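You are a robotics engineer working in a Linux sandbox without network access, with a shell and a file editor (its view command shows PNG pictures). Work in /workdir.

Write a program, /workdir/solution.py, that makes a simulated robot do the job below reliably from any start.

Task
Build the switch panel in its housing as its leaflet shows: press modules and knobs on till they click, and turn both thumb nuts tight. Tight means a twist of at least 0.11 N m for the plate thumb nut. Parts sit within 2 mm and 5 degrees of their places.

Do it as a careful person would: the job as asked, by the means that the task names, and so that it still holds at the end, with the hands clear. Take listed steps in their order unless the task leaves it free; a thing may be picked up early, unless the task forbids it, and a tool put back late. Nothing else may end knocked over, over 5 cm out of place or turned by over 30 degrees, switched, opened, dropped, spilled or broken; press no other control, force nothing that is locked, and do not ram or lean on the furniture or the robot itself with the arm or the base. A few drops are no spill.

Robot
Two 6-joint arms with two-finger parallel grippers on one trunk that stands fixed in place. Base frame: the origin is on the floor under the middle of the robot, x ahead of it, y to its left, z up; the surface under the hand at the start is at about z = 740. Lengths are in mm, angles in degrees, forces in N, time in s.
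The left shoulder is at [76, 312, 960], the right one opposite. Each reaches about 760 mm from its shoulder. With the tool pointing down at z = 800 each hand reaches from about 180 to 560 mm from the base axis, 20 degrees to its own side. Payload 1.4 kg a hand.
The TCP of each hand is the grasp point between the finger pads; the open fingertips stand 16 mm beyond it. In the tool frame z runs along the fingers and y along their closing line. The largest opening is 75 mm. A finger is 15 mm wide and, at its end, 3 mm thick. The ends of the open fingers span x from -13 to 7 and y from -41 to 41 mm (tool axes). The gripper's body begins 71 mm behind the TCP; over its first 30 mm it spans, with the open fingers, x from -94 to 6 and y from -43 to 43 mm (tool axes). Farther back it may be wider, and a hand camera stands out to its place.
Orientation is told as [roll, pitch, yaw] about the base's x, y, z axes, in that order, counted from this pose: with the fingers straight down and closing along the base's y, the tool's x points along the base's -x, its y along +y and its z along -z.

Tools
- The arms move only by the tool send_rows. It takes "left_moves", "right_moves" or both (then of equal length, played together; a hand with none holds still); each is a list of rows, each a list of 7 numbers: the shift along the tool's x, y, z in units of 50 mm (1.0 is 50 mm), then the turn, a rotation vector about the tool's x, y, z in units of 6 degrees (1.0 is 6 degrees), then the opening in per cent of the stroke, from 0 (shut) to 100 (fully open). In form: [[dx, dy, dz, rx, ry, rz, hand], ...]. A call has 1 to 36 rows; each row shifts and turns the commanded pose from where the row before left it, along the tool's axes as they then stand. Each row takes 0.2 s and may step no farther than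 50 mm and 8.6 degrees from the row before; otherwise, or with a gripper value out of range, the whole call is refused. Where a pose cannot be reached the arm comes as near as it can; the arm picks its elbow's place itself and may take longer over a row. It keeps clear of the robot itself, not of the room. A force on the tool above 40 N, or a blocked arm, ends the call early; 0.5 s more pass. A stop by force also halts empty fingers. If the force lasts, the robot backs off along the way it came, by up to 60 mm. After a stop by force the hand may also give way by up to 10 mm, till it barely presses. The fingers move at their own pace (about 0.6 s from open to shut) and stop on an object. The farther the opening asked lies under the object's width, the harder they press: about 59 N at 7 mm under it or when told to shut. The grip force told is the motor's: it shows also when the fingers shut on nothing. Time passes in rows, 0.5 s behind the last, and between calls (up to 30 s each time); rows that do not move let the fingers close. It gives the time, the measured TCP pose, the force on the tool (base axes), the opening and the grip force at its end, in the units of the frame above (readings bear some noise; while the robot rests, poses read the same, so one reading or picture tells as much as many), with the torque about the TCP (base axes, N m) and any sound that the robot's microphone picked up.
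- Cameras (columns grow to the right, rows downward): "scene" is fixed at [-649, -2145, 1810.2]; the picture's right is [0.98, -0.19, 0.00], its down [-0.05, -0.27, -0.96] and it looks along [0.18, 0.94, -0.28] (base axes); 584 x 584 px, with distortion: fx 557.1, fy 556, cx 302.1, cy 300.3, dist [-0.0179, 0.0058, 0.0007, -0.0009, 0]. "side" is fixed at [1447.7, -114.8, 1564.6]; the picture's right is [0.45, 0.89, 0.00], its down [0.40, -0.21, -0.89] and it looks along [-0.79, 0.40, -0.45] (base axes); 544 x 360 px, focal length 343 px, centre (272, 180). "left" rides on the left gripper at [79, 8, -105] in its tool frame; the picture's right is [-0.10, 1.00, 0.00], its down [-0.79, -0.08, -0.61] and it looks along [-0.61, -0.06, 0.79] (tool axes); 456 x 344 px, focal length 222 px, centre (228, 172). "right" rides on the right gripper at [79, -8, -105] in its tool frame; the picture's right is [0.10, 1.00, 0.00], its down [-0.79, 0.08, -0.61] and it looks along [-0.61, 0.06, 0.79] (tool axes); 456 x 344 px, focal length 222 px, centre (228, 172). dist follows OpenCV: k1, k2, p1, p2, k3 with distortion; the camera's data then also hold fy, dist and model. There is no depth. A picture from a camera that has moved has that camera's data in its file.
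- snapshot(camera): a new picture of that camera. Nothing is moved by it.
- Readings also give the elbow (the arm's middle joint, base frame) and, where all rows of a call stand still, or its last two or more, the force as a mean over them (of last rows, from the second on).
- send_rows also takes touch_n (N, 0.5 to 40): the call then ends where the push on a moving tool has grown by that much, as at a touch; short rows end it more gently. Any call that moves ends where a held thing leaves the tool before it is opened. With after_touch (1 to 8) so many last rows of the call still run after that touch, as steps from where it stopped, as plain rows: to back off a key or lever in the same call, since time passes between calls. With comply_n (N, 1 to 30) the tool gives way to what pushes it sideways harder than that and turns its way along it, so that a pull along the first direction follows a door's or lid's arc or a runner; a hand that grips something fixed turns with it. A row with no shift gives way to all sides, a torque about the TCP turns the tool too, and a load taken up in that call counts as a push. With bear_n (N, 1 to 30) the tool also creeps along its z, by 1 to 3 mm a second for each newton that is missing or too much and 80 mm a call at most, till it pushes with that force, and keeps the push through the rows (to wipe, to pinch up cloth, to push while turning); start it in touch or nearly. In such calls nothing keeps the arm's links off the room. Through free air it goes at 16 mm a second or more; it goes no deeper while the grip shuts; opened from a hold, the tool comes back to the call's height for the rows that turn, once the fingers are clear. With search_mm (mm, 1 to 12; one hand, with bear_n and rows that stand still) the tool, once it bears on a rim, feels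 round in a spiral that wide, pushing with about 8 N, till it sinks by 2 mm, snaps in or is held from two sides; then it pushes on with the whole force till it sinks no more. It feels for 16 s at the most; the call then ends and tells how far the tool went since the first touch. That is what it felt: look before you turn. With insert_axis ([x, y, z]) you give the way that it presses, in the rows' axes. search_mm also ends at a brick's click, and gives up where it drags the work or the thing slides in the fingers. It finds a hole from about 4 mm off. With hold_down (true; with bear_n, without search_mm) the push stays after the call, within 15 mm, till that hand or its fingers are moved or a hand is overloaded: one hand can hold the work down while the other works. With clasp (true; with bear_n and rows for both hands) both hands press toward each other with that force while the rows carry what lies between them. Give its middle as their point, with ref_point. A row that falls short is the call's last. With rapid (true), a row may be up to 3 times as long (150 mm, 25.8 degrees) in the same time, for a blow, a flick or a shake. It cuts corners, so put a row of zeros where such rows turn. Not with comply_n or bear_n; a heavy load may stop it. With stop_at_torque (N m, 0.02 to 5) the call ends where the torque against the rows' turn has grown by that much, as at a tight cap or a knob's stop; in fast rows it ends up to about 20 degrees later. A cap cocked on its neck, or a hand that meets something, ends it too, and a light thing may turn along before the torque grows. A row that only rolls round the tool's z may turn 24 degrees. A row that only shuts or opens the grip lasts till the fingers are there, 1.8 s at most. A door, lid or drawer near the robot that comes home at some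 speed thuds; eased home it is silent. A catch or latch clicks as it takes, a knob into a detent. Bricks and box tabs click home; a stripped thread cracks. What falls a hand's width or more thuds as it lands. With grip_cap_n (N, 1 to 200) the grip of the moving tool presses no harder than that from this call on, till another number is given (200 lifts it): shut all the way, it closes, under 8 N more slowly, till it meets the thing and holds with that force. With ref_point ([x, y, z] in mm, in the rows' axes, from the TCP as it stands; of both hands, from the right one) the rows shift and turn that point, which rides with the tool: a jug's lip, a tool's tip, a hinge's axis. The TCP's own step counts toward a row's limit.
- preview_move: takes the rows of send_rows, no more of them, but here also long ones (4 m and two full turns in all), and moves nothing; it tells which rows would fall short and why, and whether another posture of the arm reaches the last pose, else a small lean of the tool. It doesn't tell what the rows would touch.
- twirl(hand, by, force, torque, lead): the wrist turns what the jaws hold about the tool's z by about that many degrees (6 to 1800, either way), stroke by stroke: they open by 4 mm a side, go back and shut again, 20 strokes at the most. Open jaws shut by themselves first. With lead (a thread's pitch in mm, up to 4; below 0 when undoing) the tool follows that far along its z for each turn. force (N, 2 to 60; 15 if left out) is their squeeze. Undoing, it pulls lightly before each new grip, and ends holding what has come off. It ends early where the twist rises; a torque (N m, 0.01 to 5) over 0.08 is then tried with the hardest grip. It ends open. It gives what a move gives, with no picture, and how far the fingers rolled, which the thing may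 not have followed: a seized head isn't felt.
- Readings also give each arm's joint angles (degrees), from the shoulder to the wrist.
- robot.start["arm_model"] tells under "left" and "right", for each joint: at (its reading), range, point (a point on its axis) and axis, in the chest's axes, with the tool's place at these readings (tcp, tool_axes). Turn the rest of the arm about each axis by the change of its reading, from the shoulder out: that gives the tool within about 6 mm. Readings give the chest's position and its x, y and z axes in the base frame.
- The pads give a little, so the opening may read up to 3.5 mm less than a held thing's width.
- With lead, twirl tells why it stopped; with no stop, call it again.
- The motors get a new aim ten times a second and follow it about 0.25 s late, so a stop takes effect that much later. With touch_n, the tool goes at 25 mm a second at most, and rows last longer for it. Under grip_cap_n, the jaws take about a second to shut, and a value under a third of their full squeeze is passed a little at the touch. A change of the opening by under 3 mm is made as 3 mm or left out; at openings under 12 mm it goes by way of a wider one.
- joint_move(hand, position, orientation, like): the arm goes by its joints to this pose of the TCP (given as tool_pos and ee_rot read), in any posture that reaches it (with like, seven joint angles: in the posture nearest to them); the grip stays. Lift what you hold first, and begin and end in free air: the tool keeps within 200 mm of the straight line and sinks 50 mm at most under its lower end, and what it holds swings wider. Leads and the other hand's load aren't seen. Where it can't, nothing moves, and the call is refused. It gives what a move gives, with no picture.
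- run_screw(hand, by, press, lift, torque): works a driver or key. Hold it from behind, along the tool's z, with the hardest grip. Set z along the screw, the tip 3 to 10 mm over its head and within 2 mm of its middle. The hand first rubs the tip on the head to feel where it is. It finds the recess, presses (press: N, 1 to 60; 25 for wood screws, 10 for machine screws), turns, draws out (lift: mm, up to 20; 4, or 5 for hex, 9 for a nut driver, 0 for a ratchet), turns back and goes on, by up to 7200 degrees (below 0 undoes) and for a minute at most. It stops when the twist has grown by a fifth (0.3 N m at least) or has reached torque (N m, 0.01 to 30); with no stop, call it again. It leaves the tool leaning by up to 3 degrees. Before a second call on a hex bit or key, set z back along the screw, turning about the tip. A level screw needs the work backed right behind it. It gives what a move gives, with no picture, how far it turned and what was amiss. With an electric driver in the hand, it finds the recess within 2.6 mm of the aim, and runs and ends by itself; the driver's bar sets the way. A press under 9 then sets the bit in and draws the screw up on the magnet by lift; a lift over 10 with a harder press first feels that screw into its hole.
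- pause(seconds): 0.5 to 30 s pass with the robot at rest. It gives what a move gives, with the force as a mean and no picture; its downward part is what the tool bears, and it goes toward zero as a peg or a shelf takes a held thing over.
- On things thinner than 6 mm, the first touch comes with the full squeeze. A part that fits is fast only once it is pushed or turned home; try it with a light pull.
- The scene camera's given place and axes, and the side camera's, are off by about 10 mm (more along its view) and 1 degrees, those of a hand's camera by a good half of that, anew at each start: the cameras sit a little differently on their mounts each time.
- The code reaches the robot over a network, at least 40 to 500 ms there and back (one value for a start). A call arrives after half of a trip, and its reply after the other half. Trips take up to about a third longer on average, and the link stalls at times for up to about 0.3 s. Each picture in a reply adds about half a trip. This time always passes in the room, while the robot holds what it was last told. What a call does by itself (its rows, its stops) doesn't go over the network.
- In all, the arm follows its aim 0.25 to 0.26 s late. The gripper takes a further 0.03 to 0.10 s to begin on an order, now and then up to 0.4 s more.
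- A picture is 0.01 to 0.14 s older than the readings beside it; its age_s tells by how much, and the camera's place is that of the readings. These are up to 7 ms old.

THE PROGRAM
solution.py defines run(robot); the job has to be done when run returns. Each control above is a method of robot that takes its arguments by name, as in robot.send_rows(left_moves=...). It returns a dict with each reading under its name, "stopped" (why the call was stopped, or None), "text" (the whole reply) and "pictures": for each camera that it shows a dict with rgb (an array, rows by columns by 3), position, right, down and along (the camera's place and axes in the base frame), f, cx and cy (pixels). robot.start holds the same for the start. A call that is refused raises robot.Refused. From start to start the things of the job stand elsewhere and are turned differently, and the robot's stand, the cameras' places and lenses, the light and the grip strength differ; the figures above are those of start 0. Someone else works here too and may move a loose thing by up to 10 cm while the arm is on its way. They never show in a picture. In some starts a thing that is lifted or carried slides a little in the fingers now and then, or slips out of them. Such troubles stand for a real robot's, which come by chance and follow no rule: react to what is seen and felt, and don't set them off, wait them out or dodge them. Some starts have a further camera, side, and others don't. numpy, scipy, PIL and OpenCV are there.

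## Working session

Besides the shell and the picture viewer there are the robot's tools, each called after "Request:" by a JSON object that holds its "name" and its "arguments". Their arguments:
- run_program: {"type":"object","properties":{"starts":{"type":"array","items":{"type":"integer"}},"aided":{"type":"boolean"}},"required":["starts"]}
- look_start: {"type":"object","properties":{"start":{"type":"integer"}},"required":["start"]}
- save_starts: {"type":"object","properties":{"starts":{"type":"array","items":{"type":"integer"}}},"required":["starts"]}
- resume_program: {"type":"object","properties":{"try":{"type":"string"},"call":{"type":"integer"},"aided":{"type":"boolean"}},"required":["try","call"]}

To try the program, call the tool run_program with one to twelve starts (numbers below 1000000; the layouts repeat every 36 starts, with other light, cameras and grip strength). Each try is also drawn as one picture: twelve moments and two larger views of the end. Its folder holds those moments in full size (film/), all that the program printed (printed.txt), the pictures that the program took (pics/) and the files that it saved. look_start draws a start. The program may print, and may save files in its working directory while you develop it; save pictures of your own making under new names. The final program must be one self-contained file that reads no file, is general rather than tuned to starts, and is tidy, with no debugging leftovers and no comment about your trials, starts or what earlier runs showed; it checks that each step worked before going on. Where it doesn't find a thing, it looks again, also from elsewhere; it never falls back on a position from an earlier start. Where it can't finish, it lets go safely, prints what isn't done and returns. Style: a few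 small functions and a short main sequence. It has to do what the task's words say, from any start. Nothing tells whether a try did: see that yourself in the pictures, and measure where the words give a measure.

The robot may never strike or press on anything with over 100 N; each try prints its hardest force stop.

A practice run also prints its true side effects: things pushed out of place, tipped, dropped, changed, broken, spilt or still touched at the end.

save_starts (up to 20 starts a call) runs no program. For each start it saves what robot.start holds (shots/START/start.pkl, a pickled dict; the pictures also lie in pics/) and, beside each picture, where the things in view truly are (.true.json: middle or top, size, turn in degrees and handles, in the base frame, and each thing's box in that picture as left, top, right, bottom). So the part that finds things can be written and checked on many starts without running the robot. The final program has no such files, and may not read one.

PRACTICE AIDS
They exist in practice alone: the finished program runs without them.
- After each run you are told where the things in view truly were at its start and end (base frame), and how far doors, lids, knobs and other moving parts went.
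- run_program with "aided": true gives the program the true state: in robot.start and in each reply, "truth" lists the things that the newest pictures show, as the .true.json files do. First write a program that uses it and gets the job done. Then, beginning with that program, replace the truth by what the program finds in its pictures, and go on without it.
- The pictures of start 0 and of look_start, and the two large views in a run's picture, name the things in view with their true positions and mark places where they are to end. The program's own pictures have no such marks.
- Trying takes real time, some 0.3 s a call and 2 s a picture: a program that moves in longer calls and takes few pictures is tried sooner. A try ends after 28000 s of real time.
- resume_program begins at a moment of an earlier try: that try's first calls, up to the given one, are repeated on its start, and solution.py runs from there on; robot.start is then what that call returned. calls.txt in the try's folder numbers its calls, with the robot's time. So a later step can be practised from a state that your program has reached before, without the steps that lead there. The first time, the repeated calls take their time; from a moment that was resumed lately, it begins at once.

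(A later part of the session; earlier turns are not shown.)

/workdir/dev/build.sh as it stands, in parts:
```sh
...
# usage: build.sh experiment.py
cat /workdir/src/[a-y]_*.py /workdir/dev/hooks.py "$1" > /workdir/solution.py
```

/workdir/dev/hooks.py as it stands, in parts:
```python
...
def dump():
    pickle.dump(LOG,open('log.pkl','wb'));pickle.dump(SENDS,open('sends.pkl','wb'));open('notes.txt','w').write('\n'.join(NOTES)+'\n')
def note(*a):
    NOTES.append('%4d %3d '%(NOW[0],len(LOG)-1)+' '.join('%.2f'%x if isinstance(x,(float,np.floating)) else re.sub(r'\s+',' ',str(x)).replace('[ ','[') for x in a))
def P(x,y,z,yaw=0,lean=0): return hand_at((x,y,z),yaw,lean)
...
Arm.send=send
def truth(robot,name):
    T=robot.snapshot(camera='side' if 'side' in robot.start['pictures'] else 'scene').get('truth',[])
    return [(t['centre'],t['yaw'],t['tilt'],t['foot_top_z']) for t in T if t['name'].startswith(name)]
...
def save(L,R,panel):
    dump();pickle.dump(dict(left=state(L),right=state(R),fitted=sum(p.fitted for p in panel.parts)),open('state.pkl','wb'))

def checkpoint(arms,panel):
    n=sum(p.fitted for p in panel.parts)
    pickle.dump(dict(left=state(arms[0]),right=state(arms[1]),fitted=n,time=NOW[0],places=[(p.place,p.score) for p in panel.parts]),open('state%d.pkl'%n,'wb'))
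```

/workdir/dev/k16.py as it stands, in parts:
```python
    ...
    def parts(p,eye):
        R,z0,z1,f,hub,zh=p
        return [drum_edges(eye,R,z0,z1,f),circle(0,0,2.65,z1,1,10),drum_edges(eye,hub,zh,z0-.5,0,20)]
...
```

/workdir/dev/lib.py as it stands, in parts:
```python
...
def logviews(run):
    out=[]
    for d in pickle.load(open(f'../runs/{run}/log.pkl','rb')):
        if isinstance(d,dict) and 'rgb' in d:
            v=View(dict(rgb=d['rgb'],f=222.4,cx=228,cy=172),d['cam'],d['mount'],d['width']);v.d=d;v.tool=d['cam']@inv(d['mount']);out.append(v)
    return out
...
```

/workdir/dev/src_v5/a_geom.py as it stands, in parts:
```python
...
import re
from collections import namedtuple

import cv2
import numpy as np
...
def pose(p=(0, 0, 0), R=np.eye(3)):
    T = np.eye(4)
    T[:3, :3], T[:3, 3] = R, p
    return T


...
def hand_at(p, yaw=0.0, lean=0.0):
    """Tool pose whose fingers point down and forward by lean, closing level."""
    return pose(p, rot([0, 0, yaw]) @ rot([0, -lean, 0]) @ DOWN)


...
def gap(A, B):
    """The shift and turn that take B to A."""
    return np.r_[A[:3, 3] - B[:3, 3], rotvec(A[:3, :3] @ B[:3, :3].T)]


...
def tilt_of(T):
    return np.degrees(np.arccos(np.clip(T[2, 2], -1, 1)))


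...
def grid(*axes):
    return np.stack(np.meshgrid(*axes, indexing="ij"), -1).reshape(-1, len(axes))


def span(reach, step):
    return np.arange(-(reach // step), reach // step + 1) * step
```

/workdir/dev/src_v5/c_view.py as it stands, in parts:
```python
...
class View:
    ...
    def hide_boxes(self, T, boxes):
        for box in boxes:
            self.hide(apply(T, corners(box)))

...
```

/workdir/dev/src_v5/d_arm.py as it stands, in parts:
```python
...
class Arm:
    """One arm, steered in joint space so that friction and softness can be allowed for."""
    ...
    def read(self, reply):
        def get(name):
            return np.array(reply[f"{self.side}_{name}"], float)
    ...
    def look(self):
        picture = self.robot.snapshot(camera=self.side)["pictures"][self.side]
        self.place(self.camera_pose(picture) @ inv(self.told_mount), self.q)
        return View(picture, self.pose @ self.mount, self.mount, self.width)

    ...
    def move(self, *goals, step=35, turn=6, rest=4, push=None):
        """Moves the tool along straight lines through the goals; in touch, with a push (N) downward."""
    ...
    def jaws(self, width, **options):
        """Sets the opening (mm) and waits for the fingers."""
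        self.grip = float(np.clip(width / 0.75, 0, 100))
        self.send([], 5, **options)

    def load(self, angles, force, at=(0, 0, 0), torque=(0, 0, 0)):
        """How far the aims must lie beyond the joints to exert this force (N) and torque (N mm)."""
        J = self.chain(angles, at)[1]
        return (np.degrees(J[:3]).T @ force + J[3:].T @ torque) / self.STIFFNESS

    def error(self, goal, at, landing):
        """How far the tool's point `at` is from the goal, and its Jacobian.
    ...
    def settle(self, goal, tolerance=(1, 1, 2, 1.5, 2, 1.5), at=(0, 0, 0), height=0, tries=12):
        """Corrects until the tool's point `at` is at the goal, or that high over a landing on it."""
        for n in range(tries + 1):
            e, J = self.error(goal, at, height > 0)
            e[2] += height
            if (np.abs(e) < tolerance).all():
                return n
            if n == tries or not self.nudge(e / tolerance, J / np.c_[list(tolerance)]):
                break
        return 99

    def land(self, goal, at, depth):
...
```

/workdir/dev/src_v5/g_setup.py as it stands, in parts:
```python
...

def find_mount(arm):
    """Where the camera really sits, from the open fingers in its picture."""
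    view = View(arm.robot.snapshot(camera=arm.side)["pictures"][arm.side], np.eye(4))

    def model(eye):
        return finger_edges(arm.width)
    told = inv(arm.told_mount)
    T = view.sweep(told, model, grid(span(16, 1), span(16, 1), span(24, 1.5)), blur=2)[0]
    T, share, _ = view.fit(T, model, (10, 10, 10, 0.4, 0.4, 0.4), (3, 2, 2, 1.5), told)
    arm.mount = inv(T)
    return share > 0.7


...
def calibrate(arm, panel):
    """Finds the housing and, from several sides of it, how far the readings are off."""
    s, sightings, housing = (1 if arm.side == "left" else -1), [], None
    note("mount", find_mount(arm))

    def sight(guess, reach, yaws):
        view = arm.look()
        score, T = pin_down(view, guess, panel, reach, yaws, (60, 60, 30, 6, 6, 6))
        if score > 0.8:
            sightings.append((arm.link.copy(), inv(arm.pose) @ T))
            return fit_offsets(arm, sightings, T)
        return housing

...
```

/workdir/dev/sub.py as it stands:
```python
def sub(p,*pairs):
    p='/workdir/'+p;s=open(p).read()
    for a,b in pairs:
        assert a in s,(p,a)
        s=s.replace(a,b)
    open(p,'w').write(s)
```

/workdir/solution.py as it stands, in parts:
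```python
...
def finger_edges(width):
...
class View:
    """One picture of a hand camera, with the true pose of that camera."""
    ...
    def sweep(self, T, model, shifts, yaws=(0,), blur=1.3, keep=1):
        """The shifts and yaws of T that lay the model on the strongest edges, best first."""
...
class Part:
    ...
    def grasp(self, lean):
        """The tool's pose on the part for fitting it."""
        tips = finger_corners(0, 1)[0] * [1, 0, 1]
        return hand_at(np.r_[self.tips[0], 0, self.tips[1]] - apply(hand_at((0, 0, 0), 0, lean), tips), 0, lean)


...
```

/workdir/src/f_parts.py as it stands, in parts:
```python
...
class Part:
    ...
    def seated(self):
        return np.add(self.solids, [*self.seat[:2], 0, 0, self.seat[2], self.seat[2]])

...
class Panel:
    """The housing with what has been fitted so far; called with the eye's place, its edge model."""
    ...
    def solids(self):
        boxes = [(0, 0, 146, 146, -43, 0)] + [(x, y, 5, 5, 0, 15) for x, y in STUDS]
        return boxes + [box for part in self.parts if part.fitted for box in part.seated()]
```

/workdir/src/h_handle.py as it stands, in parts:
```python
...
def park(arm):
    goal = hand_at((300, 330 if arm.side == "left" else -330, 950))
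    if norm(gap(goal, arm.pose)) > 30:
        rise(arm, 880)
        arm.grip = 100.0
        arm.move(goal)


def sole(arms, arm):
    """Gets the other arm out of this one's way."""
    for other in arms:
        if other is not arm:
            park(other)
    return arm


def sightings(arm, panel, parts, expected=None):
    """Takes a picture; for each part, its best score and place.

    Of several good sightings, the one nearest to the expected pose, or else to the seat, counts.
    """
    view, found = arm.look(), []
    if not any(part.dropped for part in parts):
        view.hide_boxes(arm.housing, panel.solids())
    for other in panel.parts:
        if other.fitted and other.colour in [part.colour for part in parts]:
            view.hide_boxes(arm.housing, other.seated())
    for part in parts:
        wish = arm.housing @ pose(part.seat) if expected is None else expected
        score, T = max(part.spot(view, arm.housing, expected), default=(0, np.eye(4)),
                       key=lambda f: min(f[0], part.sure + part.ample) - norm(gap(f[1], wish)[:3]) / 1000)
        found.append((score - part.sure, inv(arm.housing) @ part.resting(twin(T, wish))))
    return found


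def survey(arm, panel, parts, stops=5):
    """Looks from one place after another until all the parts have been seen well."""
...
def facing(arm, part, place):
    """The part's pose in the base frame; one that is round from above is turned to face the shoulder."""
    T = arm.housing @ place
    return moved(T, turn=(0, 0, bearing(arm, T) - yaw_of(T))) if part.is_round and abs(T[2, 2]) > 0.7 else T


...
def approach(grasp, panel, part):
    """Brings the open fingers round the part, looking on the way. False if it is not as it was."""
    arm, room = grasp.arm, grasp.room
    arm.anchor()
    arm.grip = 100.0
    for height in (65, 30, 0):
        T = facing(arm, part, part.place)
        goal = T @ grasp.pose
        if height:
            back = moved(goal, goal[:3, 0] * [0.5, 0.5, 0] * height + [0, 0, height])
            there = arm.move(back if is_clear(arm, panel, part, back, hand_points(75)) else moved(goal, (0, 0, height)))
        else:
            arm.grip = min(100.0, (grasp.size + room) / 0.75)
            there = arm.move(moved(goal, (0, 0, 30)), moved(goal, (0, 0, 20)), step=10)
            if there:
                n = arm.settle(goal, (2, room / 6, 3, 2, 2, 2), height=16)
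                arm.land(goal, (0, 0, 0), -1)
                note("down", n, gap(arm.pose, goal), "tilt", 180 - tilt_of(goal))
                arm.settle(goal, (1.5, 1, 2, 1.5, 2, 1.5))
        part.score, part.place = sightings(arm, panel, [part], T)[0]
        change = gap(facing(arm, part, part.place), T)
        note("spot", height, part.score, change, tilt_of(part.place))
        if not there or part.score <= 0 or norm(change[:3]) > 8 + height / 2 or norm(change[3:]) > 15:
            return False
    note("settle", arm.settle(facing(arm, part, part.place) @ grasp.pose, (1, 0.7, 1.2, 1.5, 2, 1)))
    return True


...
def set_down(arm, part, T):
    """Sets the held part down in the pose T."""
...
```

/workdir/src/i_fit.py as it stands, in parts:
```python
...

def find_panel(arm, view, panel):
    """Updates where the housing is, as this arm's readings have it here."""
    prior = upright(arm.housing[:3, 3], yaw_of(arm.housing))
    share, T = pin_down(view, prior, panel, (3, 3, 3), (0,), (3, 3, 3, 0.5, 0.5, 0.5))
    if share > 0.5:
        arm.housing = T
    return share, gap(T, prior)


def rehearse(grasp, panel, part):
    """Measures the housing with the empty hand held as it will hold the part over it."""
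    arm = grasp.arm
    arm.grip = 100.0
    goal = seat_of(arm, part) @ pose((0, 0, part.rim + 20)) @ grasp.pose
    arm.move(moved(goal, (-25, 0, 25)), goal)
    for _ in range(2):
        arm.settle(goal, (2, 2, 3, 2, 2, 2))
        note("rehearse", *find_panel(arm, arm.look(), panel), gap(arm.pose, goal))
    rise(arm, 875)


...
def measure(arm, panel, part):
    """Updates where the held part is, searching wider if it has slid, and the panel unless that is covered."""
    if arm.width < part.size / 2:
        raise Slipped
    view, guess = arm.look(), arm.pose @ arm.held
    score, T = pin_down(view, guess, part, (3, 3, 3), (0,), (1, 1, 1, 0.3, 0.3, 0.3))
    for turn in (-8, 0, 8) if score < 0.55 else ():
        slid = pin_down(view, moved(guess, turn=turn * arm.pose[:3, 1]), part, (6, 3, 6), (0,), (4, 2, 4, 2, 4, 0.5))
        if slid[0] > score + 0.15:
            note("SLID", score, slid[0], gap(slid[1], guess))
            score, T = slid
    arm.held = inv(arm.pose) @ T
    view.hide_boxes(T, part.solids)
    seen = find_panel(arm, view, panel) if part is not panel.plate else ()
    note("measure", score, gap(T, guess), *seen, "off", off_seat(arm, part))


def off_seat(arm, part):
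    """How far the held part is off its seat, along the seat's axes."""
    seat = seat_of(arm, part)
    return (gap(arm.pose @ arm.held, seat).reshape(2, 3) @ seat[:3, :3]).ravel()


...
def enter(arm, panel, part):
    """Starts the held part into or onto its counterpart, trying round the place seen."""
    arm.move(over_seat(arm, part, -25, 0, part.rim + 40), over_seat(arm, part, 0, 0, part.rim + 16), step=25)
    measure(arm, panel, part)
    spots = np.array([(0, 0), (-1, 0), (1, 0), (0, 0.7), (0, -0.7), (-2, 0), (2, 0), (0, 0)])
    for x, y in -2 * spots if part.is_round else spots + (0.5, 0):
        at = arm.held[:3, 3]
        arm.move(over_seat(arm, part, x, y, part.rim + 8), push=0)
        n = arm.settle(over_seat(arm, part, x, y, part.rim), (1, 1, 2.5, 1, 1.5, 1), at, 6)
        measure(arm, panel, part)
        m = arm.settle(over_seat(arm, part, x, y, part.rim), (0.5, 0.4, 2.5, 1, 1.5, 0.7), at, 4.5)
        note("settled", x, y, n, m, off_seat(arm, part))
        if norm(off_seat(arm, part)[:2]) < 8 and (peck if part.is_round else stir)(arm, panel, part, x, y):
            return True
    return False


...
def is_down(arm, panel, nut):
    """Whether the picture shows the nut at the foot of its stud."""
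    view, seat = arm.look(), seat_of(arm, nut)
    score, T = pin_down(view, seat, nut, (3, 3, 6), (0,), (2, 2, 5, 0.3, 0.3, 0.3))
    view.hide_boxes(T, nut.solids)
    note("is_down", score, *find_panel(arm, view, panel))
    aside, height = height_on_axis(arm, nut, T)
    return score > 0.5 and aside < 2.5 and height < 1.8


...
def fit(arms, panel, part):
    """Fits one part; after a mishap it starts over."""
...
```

View /workdir/v/a.png

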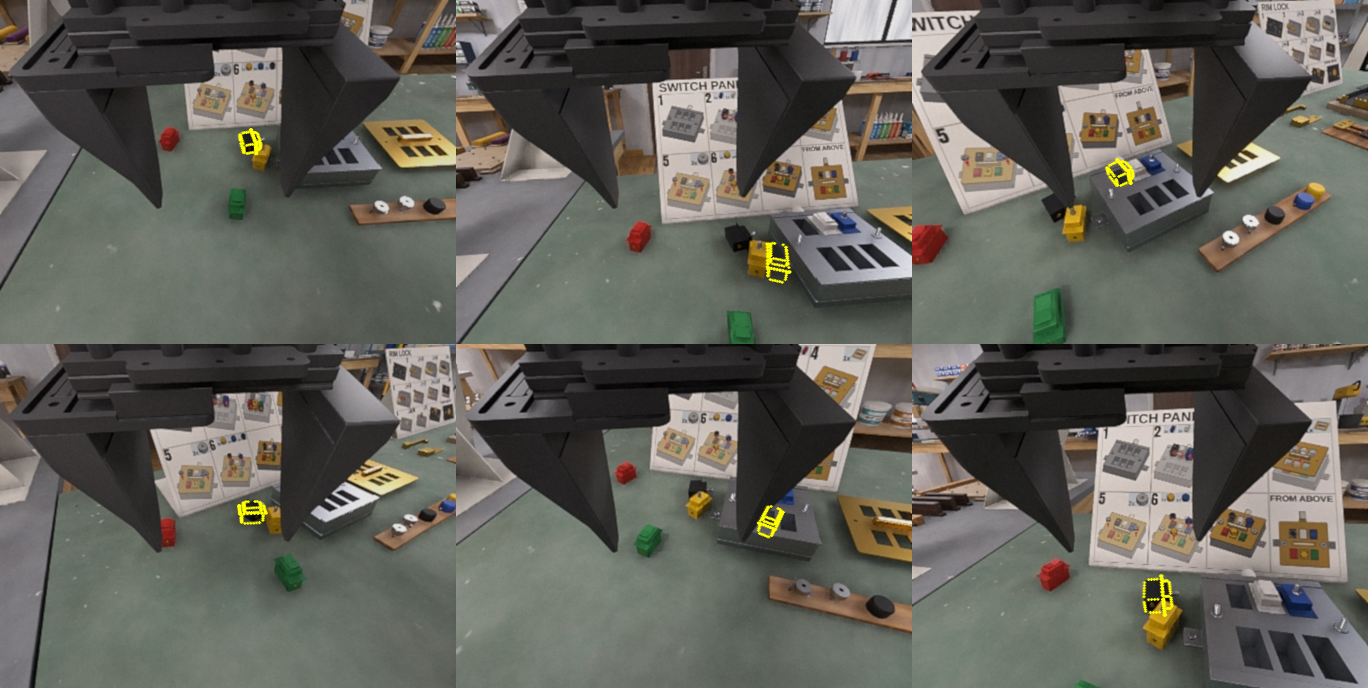

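```bash
cd /workdir/dev; cat > /tmp/e.py <<'E'
from sub import sub
sub('src/h_handle.py',
("""    view, found = arm.look(), []
    if not any(part.dropped for part in parts):
        view.hide_boxes(arm.housing, panel.solids())
    for other in panel.parts:
        if other.fitted and other.colour in [part.colour for part in parts]:
            view.hide_boxes(arm.housing, other.seated())
""","""    view, found, dropped = arm.look(), [], parts[0].dropped
    if not dropped:
        view.hide_boxes(arm.housing, panel.solids())
    for other in panel.parts if dropped else ():
        if other.fitted and other.colour == parts[0].colour:
            view.hide_boxes(arm.housing, other.seated())
        elif not other.fitted and other.score > 0 and other.colour != parts[0].colour:
            view.hide_boxes(arm.housing @ other.place, other.solids)
"""))
E
PYTHONPATH=. python /tmp/e.py
cat > k24.py <<'E'
from lib import *
V=logviews('038_start1016');st=pickle.load(open('../runs/038_start1016/state2.pkl','rb'))
panel=Panel()
for p,(pl,sc) in zip(panel.parts,st['places']): p.place,p.score=pl,sc
for p in panel.parts[:2]: p.fitted=True
part=panel.parts[2];part.dropped=True
class A: pass
for k in range(55,68):
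    a=A();v=V[k];a.look=lambda:v;a.housing=v.d['housing'];t=time.time()
    s,T=sightings(a,panel,[part])[0];print(k,round(s,2),(a.housing@T)[:3,3],round(tilt_of(T)),round(time.time()-t,1))
E
python k24.py
```

```text
55 0.06 [550.33 109.23 759.14] 82 2.4
56 -0.12 [566.03 119.43 757.31] 82 4.8
57 0.19 [612.4  150.42 750.86] 85 4.9
58 -0.03 [601.67 168.73 752.65] 85 0.9
59 -0.11 [550.34  11.76 739.84] 0 2.9
60 -0.01 [640.1   54.63 754.86] 85 6.9
61 -0.29 [ 413.86 -111.58  741.16] 0 0.3
62 -0.27 [ 405.86 -108.84  757.62] 82 0.6
63 -0.14 [546.15  36.79 748.81] 85 2.9
64 0.03 [577.13  -7.02 751.8 ] 85 1.7
65 -0.31 [584.08  77.41 750.84] 85 4.1
66 -0.27 [ 429.06 -108.43  738.95] 0 0.5
67 -0.33 [ 398.24 -105.32  762.15] 82 0.4
```

```bash
cd /workdir/dev; cat > /tmp/e.py <<'E'
from sub import sub
sub('src/g_setup.py',
('''    """Where the camera really sits, from the open fingers in its picture."""
    view = View(arm.robot.snapshot(camera=arm.side)["pictures"][arm.side], np.eye(4))

    def model(eye):
        return finger_edges(arm.width)
    told = inv(arm.told_mount)
    T = view.sweep(told, model, grid(span(16, 1), span(16, 1), span(24, 1.5)), blur=2)[0]
    T, share, _ = view.fit(T, model, (10, 10, 10, 0.4, 0.4, 0.4), (3, 2, 2, 1.5), told)
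    arm.mount = inv(T)
    return share > 0.7
''','''    """Finds where the camera really sits, from the open fingers in its picture."""
    def model(eye):
        return finger_edges(arm.width)
    told, best = inv(arm.told_mount), 0
    for lean in (25, -10, 40):
        view = View(arm.robot.snapshot(camera=arm.side)["pictures"][arm.side], np.eye(4))
        T = view.sweep(told, model, grid(span(16, 1), span(16, 1), span(24, 1.5)), blur=2)[0]
        T, share, _ = view.fit(T, model, (10, 10, 10, 0.4, 0.4, 0.4), (3, 2, 2, 1.5), told)
        note("mount", share)
        if share > best:
            arm.mount, best = inv(T), share
        if best > 0.7:
            return
        arm.move(hand_at(arm.pose[:3, 3], 0, lean))
'''),
('''    note("mount", find_mount(arm))
''','''    find_mount(arm)
'''))
sub('src/d_arm.py',
('''        for n in range(tries + 1):
            e, J = self.error(goal, at, height > 0)
            e[2] += height
            if (np.abs(e) < tolerance).all():
                return n
            if n == tries or not self.nudge(e / tolerance, J / np.c_[list(tolerance)]):
                break
        return 99
''','''        for _ in range(tries):
            e, J = self.error(goal, at, height > 0)
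            e[2] += height
            if (np.abs(e) < tolerance).all() or not self.nudge(e / tolerance, J / np.c_[list(tolerance)]):
                return
'''))
sub('src/h_handle.py',
('''                n = arm.settle(goal, (2, room / 6''','''                arm.settle(goal, (2, room / 6'''),
('''note("down", n, gap''','''note("down", NUDGES[-1], gap'''),
('''    note("settle", arm.settle(facing(arm, part, part.place) @ grasp.pose, (1, 0.7, 1.2, 1.5, 2, 1)))
''','''    arm.settle(facing(arm, part, part.place) @ grasp.pose, (1, 0.7, 1.2, 1.5, 2, 1))
    note("settle", NUDGES[-1])
'''))
sub('src/i_fit.py',
('''        arm.housing = T
    return share, gap(T, prior)
''','''        arm.housing = T
    note(None, share, gap(T, prior))
'''),
('''        note("rehearse", *find_panel(arm, arm.look(), panel), gap(arm.pose, goal))
''','''        find_panel(arm, arm.look(), panel)
        note("rehearse", *SEEN, gap(arm.pose, goal))
'''),
('''    seen = find_panel(arm, view, panel) if part is not panel.plate else ()
    note("measure", score, gap(T, guess), *seen, "off", off_seat(arm, part))
''','''    if part is not panel.plate:
        find_panel(arm, view, panel)
    note("measure", score, gap(T, guess), *(SEEN if part is not panel.plate else ()), "off", off_seat(arm, part))
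'''),
("        n = arm.settle(","        arm.settle("),("        m = arm.settle(","        arm.settle("),
('note("settled", x, y, n, m,','note("settled", x, y, *NUDGES[-2:],'),
('''    note("is_down", score, *find_panel(arm, view, panel))
''','''    find_panel(arm, view, panel)
    note("is_down", score, *SEEN)
'''))
sub('src/a_geom.py',("from collections import namedtuple\n","from collections import namedtuple\nfrom contextlib import suppress\n"))
sub('dev/hooks.py',("def note(*a):\n","SEEN=[];NUDGES=[]\ndef note(*a):\n    if a[0] is None: SEEN[:]=a[1:];return\n"),
("def truth(robot,name):","""_settle,_nudge=Arm.settle,Arm.nudge
def nudge(self,*a): NUDGES[-1]+=1;return _nudge(self,*a)
def settle(self,*a,**k):
    NUDGES.append(0);_settle(self,*a,**k)
    if NUDGES[-1]==k.get('tries',12): NUDGES[-1]=99
Arm.settle,Arm.nudge=settle,nudge
def truth(robot,name):"""))
E
PYTHONPATH=. python /tmp/e.py
cat > ../src/j_main.py <<'E'
# ---------------------------------------------------------------- the job

def withdraw(arms, panel):
    """Puts back a part that is still held and takes both hands clear."""
    part = next((part for part in panel.parts if not part.fitted), None)
    for arm in arms:
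        with suppress(Failed, Slipped, arm.robot.Refused):
            if arm.held is not None:
                set_down(arm, part, facing(arm, part, part.place))
        with suppress(Failed, Slipped, arm.robot.Refused):
            arm.jaws(arm.width + 8)
            park(arm)


def run(robot):
    arms, panel = [Arm(robot, "left"), Arm(robot, "right")], Panel()
    try:
        for arm in reversed(arms):
            calibrate(sole(arms, arm), panel)
            survey(arm, panel, panel.parts)
        for part in panel.parts:
            fit(arms, panel, part)
            note(checkpoint(arms, panel))
    except (Failed, robot.Refused) as problem:
        print(f"Stopped: {problem}. Not fitted:", ", ".join(part.name for part in panel.parts if not part.fitted))
    withdraw(arms, panel)
E
cat > m1.py <<'E'
_run=run
def run(robot):
    try: _run(robot)
    finally: dump()
_withdraw=withdraw
def withdraw(arms,panel):
    save(*arms,panel);_withdraw(arms,panel)
    print('t',NOW[0])
E
cat > final.py <<'E'
"""builds the final solution.py: the sources without their notes"""
import glob,re,ast
s=''.join(open(f).read() for f in sorted(glob.glob('/workdir/src/[a-y]_*.py')))
s=''.join(l for l in s.splitlines(True) if not l.lstrip().startswith('note('))
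assert 'note(' not in s
ast.parse(s);open('/workdir/solution.py','w').write(s.rstrip()+'\n')
print(len(s.splitlines()),'lines; longest',max(map(len,s.splitlines())))
E
cat > check.py <<'E'
"""undefined global names in solution.py"""
import builtins,dis,types
src=open('/workdir/solution.py').read();g={};code=compile(src,'s','exec');exec(code,g);used=set()
def walk(c):
    for i in dis.get_instructions(c):
        if i.opname in('LOAD_GLOBAL','LOAD_NAME'):
            used.add(i.argval)
            if i.opname=='LOAD_GLOBAL' and i.argval not in g and not hasattr(builtins,i.argval): print('undefined',i.argval,c.co_name)
    for k in c.co_consts:
        if isinstance(k,types.CodeType): walk(k)
walk(code);print('unused',[k for k in g if k not in used and k[0]!='_'])
E
sed -i 's/    if a\[0\] is None: SEEN\[:\]=a\[1:\];return/    if a[0] is None:\n        if len(a)>1: SEEN[:]=a[1:]\n        return/' hooks.py
python final.py; python check.py; sh build.sh m1.py; python check.py; tail -c 300 ../src/i_fit.py | cat -A | tail -5
```

```text
1341 lines; longest 132
unused ['run']
unused ['P', 'truth', 'sound']
                arm.held, arm.weight = None, 0$
                rise(arm)$
    raise Failed(f"the {part.name} is not in its place")$
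$
$
```

Request:
{"name": "run_program", "arguments": {"starts": [2019,2041,2020,2022]}}

```text
start 2019: the program ran to its end; ended at 2316 s after 1166 calls; force stops 0; side effects: none; picture: runs/039_start2019/film.png
truly, at the start (base frame, mm): brass cover plate middle [640.0, -185.0, 760.0], turned -90.0 degrees; black dimmer module middle [714.0, 146.0, 764.0], turned -99.0 degrees; white switch module middle [523.0, 314.0, 760.0], turned -58.0 degrees; blue dimmer module middle [461.0, 56.0, 764.0], turned -53.0 degrees; red switch module middle [589.0, 207.0, 760.0], turned -92.0 degrees; yellow dimmer module middle [540.0, 134.0, 764.0], turned -86.0 degrees; green switch module middle [452.0, 243.0, 760.0], turned -95.0 degrees; plate thumb nut middle [475.0, -6.0, 755.0], turned -90.0 degrees; plate thumb nut middle [473.0, -43.0, 755.0], turned -77.0 degrees; black dimmer knob middle [475.0, -110.0, 756.0], turned -96.0 degrees; blue dimmer knob middle [475.0, -162.0, 756.0], turned -90.0 degrees; yellow dimmer knob middle [475.0, -214.0, 756.0], turned -90.0 degrees; water pipe leaflet middle [470.0, 696.0, 873.0], turned 180.0 degrees
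truly, at the end (base frame, mm): brass cover plate middle [611.0, 29.0, 792.0], turned -90.0 degrees; black dimmer module middle [644.0, 61.0, 783.0], turned -90.0 degrees; white switch module middle [644.0, 30.0, 779.0], turned -90.0 degrees; blue dimmer module middle [644.0, -1.0, 783.0], turned -90.0 degrees; red switch module middle [576.0, 61.0, 779.0], turned -90.0 degrees; yellow dimmer module middle [576.0, 30.0, 783.0], turned -90.0 degrees; green switch module middle [576.0, -1.0, 779.0], turned -90.0 degrees; plate thumb nut middle [610.0, 90.0, 794.0], turned -86.0 degrees; plate thumb nut middle [610.0, -30.0, 794.0], turned -119.0 degrees; black dimmer knob middle [644.0, 61.0, 806.0], turned -76.0 degrees; blue dimmer knob middle [644.0, -1.0, 806.0], turned -81.0 degrees; yellow dimmer knob middle [576.0, 30.0, 806.0], turned -70.0 degrees; copper lock lever middle [465.0, -530.0, 757.0], turned -90.0 degrees; black lock lever middle [520.0, -530.0, 757.0], turned -90.0 degrees; brass lock lever middle [575.0, -530.0, 757.0], turned -90.0 degrees; water pipe leaflet middle [470.0, 696.0, 873.0], turned 180.0 degrees
t 2316.4

start 2041: the program ran to its end; ended at 1965 s after 998 calls; force stops 0; side effects: none; picture: runs/039_start2041/film.png
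truly, at the start (base frame, mm): brass cover plate middle [640.0, -135.0, 760.0], turned -90.0 degrees; black dimmer module middle [694.0, 284.0, 764.0], turned -92.0 degrees; white switch module middle [518.0, 342.0, 760.0], turned -107.0 degrees; blue dimmer module middle [480.0, 115.0, 764.0], turned -67.0 degrees; red switch module middle [599.0, 391.0, 760.0], turned -71.0 degrees; yellow dimmer module middle [557.0, 231.0, 764.0], turned -79.0 degrees; green switch module middle [472.0, 266.0, 760.0], turned -69.0 degrees; plate thumb nut middle [475.0, 30.0, 755.0], turned -93.0 degrees; plate thumb nut middle [481.0, -23.0, 755.0], turned -87.0 degrees; black dimmer knob middle [475.0, -60.0, 756.0], turned -90.0 degrees; blue dimmer knob middle [475.0, -112.0, 756.0], turned -90.0 degrees; yellow dimmer knob middle [475.0, -164.0, 756.0], turned -90.0 degrees
truly, at the end (base frame, mm): brass cover plate middle [610.0, 80.0, 792.0], turned -89.0 degrees; black dimmer module middle [644.0, 111.0, 783.0], turned -90.0 degrees; white switch module middle [644.0, 80.0, 779.0], turned -90.0 degrees; blue dimmer module middle [644.0, 49.0, 783.0], turned -90.0 degrees; red switch module middle [576.0, 111.0, 779.0], turned -89.0 degrees; yellow dimmer module middle [576.0, 80.0, 783.0], turned -90.0 degrees; green switch module middle [576.0, 49.0, 779.0], turned -90.0 degrees; plate thumb nut middle [610.0, 140.0, 794.0], turned -101.0 degrees; plate thumb nut middle [610.0, 20.0, 794.0], turned -91.0 degrees; black dimmer knob middle [644.0, 111.0, 806.0], turned -67.0 degrees; blue dimmer knob middle [644.0, 49.0, 806.0], turned -68.0 degrees; yellow dimmer knob middle [576.0, 80.0, 806.0], turned -65.0 degrees; copper lock lever middle [465.0, -480.0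, 757.0], turned -90.0 degrees; black lock lever middle [520.0, -480.0, 757.0], turned -90.0 degrees; brass lock lever middle [575.0, -480.0, 757.0], turned -90.0 degrees; dead bolt middle [650.0, -456.0, 748.0], turned -90.0 degrees
t 1965.2

start 2020: the program ran to its end; ended at 1770 s after 970 calls; force stops 0; side effects: none; picture: runs/039_start2020/film.png
truly, at the start (base frame, mm): brass cover plate middle [590.0, -135.0, 760.0], turned -90.0 degrees; black dimmer module middle [642.0, 184.0, 764.0], turned -125.0 degrees; white switch module middle [449.0, 378.0, 760.0], turned -59.0 degrees; blue dimmer module middle [371.0, 105.0, 764.0], turned -100.0 degrees; red switch module middle [602.0, 324.0, 760.0], turned -122.0 degrees; yellow dimmer module middle [479.0, 193.0, 764.0], turned -66.0 degrees; green switch module middle [376.0, 254.0, 760.0], turned -67.0 degrees; plate thumb nut middle [425.0, 44.0, 755.0], turned -90.0 degrees; plate thumb nut middle [422.0, 9.0, 755.0], turned -93.0 degrees; black dimmer knob middle [429.0, -33.0, 756.0], turned -94.0 degrees; blue dimmer knob middle [428.0, -77.0, 756.0], turned -82.0 degrees; yellow dimmer knob middle [418.0, -129.0, 756.0], turned -88.0 degrees; copper lock lever middle [415.0, -480.0, 757.0], turned -90.0 degrees
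truly, at the end (base frame, mm): brass cover plate middle [560.0, 79.0, 792.0], turned -90.0 degrees; black dimmer module middle [594.0, 111.0, 783.0], turned -91.0 degrees; white switch module middle [594.0, 80.0, 779.0], turned -91.0 degrees; blue dimmer module middle [594.0, 49.0, 783.0], turned -90.0 degrees; red switch module middle [526.0, 111.0, 779.0], turned -90.0 degrees; yellow dimmer module middle [526.0, 80.0, 783.0], turned -90.0 degrees; green switch module middle [526.0, 49.0, 779.0], turned -91.0 degrees; plate thumb nut middle [560.0, 140.0, 794.0], turned -88.0 degrees; plate thumb nut middle [560.0, 20.0, 794.0], turned -102.0 degrees; black dimmer knob middle [594.0, 111.0, 806.0], turned -71.0 degrees; blue dimmer knob middle [594.0, 49.0, 806.0], turned -61.0 degrees; yellow dimmer knob middle [526.0, 80.0, 806.0], turned -62.0 degrees; copper lock lever middle [415.0, -480.0, 757.0], turned -90.0 degrees; black lock lever middle [470.0, -480.0, 757.0], turned -90.0 degrees; brass lock lever middle [525.0, -480.0, 757.0], turned -90.0 degrees; dead bolt middle [600.0, -456.0, 748.0], turned -90.0 degrees
t 1769.7

start 2022: the program ran to its end; ended at 2919 s after 1298 calls; force stops 0; side effects: none; picture: runs/039_start2022/film.png
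truly, at the start (base frame, mm): brass cover plate middle [590.0, -185.0, 760.0], turned -90.0 degrees; black dimmer module middle [638.0, 179.0, 764.0], turned -78.0 degrees; white switch module middle [332.0, 222.0, 760.0], turned -91.0 degrees; blue dimmer module middle [548.0, 243.0, 764.0], turned -68.0 degrees; red switch module middle [658.0, 258.0, 760.0], turned -102.0 degrees; yellow dimmer module middle [513.0, 176.0, 764.0], turned -108.0 degrees; green switch module middle [362.0, 129.0, 760.0], turned -88.0 degrees; plate thumb nut middle [431.0, -18.0, 755.0], turned -83.0 degrees; plate thumb nut middle [432.0, -67.0, 755.0], turned -82.0 degrees; black dimmer knob middle [425.0, -110.0, 756.0], turned -90.0 degrees; blue dimmer knob middle [425.0, -162.0, 756.0], turned -90.0 degrees; yellow dimmer knob middle [429.0, -227.0, 756.0], turned -90.0 degrees
truly, at the end (base frame, mm): brass cover plate middle [560.0, 30.0, 792.0], turned -89.0 degrees; black dimmer module middle [594.0, 61.0, 783.0], turned -90.0 degrees; white switch module middle [594.0, 30.0, 779.0], turned -90.0 degrees; blue dimmer module middle [594.0, -1.0, 783.0], turned -90.0 degrees; red switch module middle [526.0, 61.0, 779.0], turned -90.0 degrees; yellow dimmer module middle [526.0, 30.0, 783.0], turned -90.0 degrees; green switch module middle [526.0, -1.0, 779.0], turned -90.0 degrees; plate thumb nut middle [560.0, 90.0, 794.0], turned -80.0 degrees; plate thumb nut middle [560.0, -30.0, 794.0], turned -110.0 degrees; black dimmer knob middle [594.0, 61.0, 806.0], turned -65.0 degrees; blue dimmer knob middle [594.0, -1.0, 806.0], turned -82.0 degrees; yellow dimmer knob middle [526.0, 30.0, 806.0], turned -66.0 degrees; copper lock lever middle [415.0, -530.0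, 757.0], turned -90.0 degrees; black lock lever middle [470.0, -530.0, 757.0], turned -90.0 degrees; brass lock lever middle [525.0, -530.0, 757.0], turned -90.0 degrees; dead bolt middle [600.0, -506.0, 748.0], turned -90.0 degrees
t 2918.8
```

```bash
cd /workdir/dev; python odd.py 039 30; for r in ../runs/039*; do echo $r; grep "=====" $r/notes.txt | awk '{printf "%s:%s ", $1,$4}'; echo; grep -A2 " tight" $r/notes.txt | cut -c1-150 | grep "tight\|is_down"; done
```

```text
039_start2019 t=2301
     100 v19 blue module measure 0.87 [5.6, -1.3, 5.8, -1.7, 0.8, -0.2]
     153 v23 white module spot 0 -0.20 [0.6, 0.3]
     176 v28 white module spot 0 -0.12 [1.0, -0.4]
     197 v33 white module spot 0 -0.13 [1.0, 1.4]
     395 v50 black module measure 0.80 [-0.5, 0.2, -3.1, -0.0, -0.2, 0.1]
     1324 v82 thumb nut spot 65 0.06 [-1.0, -34.8]
     1331 v84 thumb nut spot 0 -0.53 [-1.6, -0.6]
     1350 v88 thumb nut spot 0 -0.68 [-0.0, 0.0]
     1371 v93 thumb nut spot 0 -0.68 [0.0, 0.0]
     2166 v122 yellow knob measure 0.57 [-2.0, -1.7, -5.8, 0.0, -0.0, -0.0]
     2292 v134 black knob measure 0.81 [-3.4, 1.9, 4.2, -3.8, -14.2, -0.1]
     2297 v134 black knob STOP row 20 (left hand): the arm was blocked
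039_start2020 t=1758
     1044 v63 thumb nut spot 65 0.20 [0.8, -34.3]
039_start2022 t=2904
     129 v22 blue module measure 0.86 [2.7, -2.8, 4.9, -0.2, 0.1, -0.0]
     314 v34 black module SLIPPED
     314 again black module
     559 v57 black module measure 0.85 [0.7, -4.0, 1.0, 0.4, -0.1, -0.0]
     884 v81 red module measure 0.67 [0.3, -0.7, 3.9, -0.1, 0.2, 0.0]
     cover plate: 4 tries
     thumb nut: 3 tries
     1986 v109 thumb nut spot 65 0.19 [5.3, -45.7]
039_start2041 t=1952
     176 white module unsettled
     232 v29 black module measure 0.78 [1.4, 0.1, 4.2, -0.0, 0.0, 0.0]
     thumb nut: 3 tries
     1164 v66 thumb nut spot 65 0.21 [7.3, -48.7]
     thumb nut: 3 tries
../runs/039_start2019
71:blue 134:white 316:black 434:green 507:yellow 553:red 609:cover 722:thumb 1315:thumb 2130:yellow 2189:blue 2241:black 
1304  80  tight [1.7 2.2 1.2 1.2 1.7 3.7 2.7 3.7]
1310  81 is_down 0.91 0.80 [1.6 -0. 1. -0.1 -0.5 -0.1]
2116 115  tight [1.2 0.8 1.9 2.1 2. 2.1 4.9 5.8]
2124 116 is_down 0.87 0.73 [-0.9 -0.2 1.7 0.2 -0.1 0. ]
../runs/039_start2020
75:blue 127:white 188:black 246:green 295:yellow 340:red 390:cover 497:thumb 1041:thumb 1590:yellow 1643:blue 1719:black 
1029  61  tight [1.5 1.6 1.3 1.3 1.8 2.2 3.9 3.6]
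1036  62 is_down 0.86 0.76 [-0.8 -0.5 1.6 0.1 -0. 0.1]
1578  68  tight [1.7 1.4 1.3 1.3 1.8 1.7 3.4 3.8]
1585  69 is_down 0.90 0.75 [0.2 -0.4 1.6 -0.2 0.2 -0.2]
../runs/039_start2022
99:blue 172:white 278:black 314:black 609:green 707:yellow 819:red 918:cover 1268:thumb 1977:thumb 2637:yellow 2700:blue 2772:black 
1962 107  tight [0.8 1.4 1.3 1.3 2.3 3.4 1.5 4.3]
1970 108 is_down 0.89 0.83 [0.3 0.6 -0.3 0. -0.1 0.5]
2622 115  tight [1.3 1.2 1. 1.5 1.2 2. 3.7 4.2]
2631 116 is_down 0.86 0.79 [0.6 -0. 1.4 0.2 -0.2 0. ]
../runs/039_start2041
73:blue 125:white 202:black 264:green 323:yellow 378:red 448:cover 536:thumb 1160:thumb 1778:yellow 1840:blue 1898:black 
1148  64  tight [1.2 1.2 1.3 1.1 1.2 4.1 1.5 4.5]
1155  65 is_down 0.87 0.67 [-1.2 1.4 1.3 -0. -0.2 0.6]
1766  76  tight [1.4 1.8 1.1 1.3 1.5 4.2 1.8 3.9]
1772  77 is_down 0.82 0.80 [-0.2 0.3 0.1 -0.2 -0.2 0. ]
```

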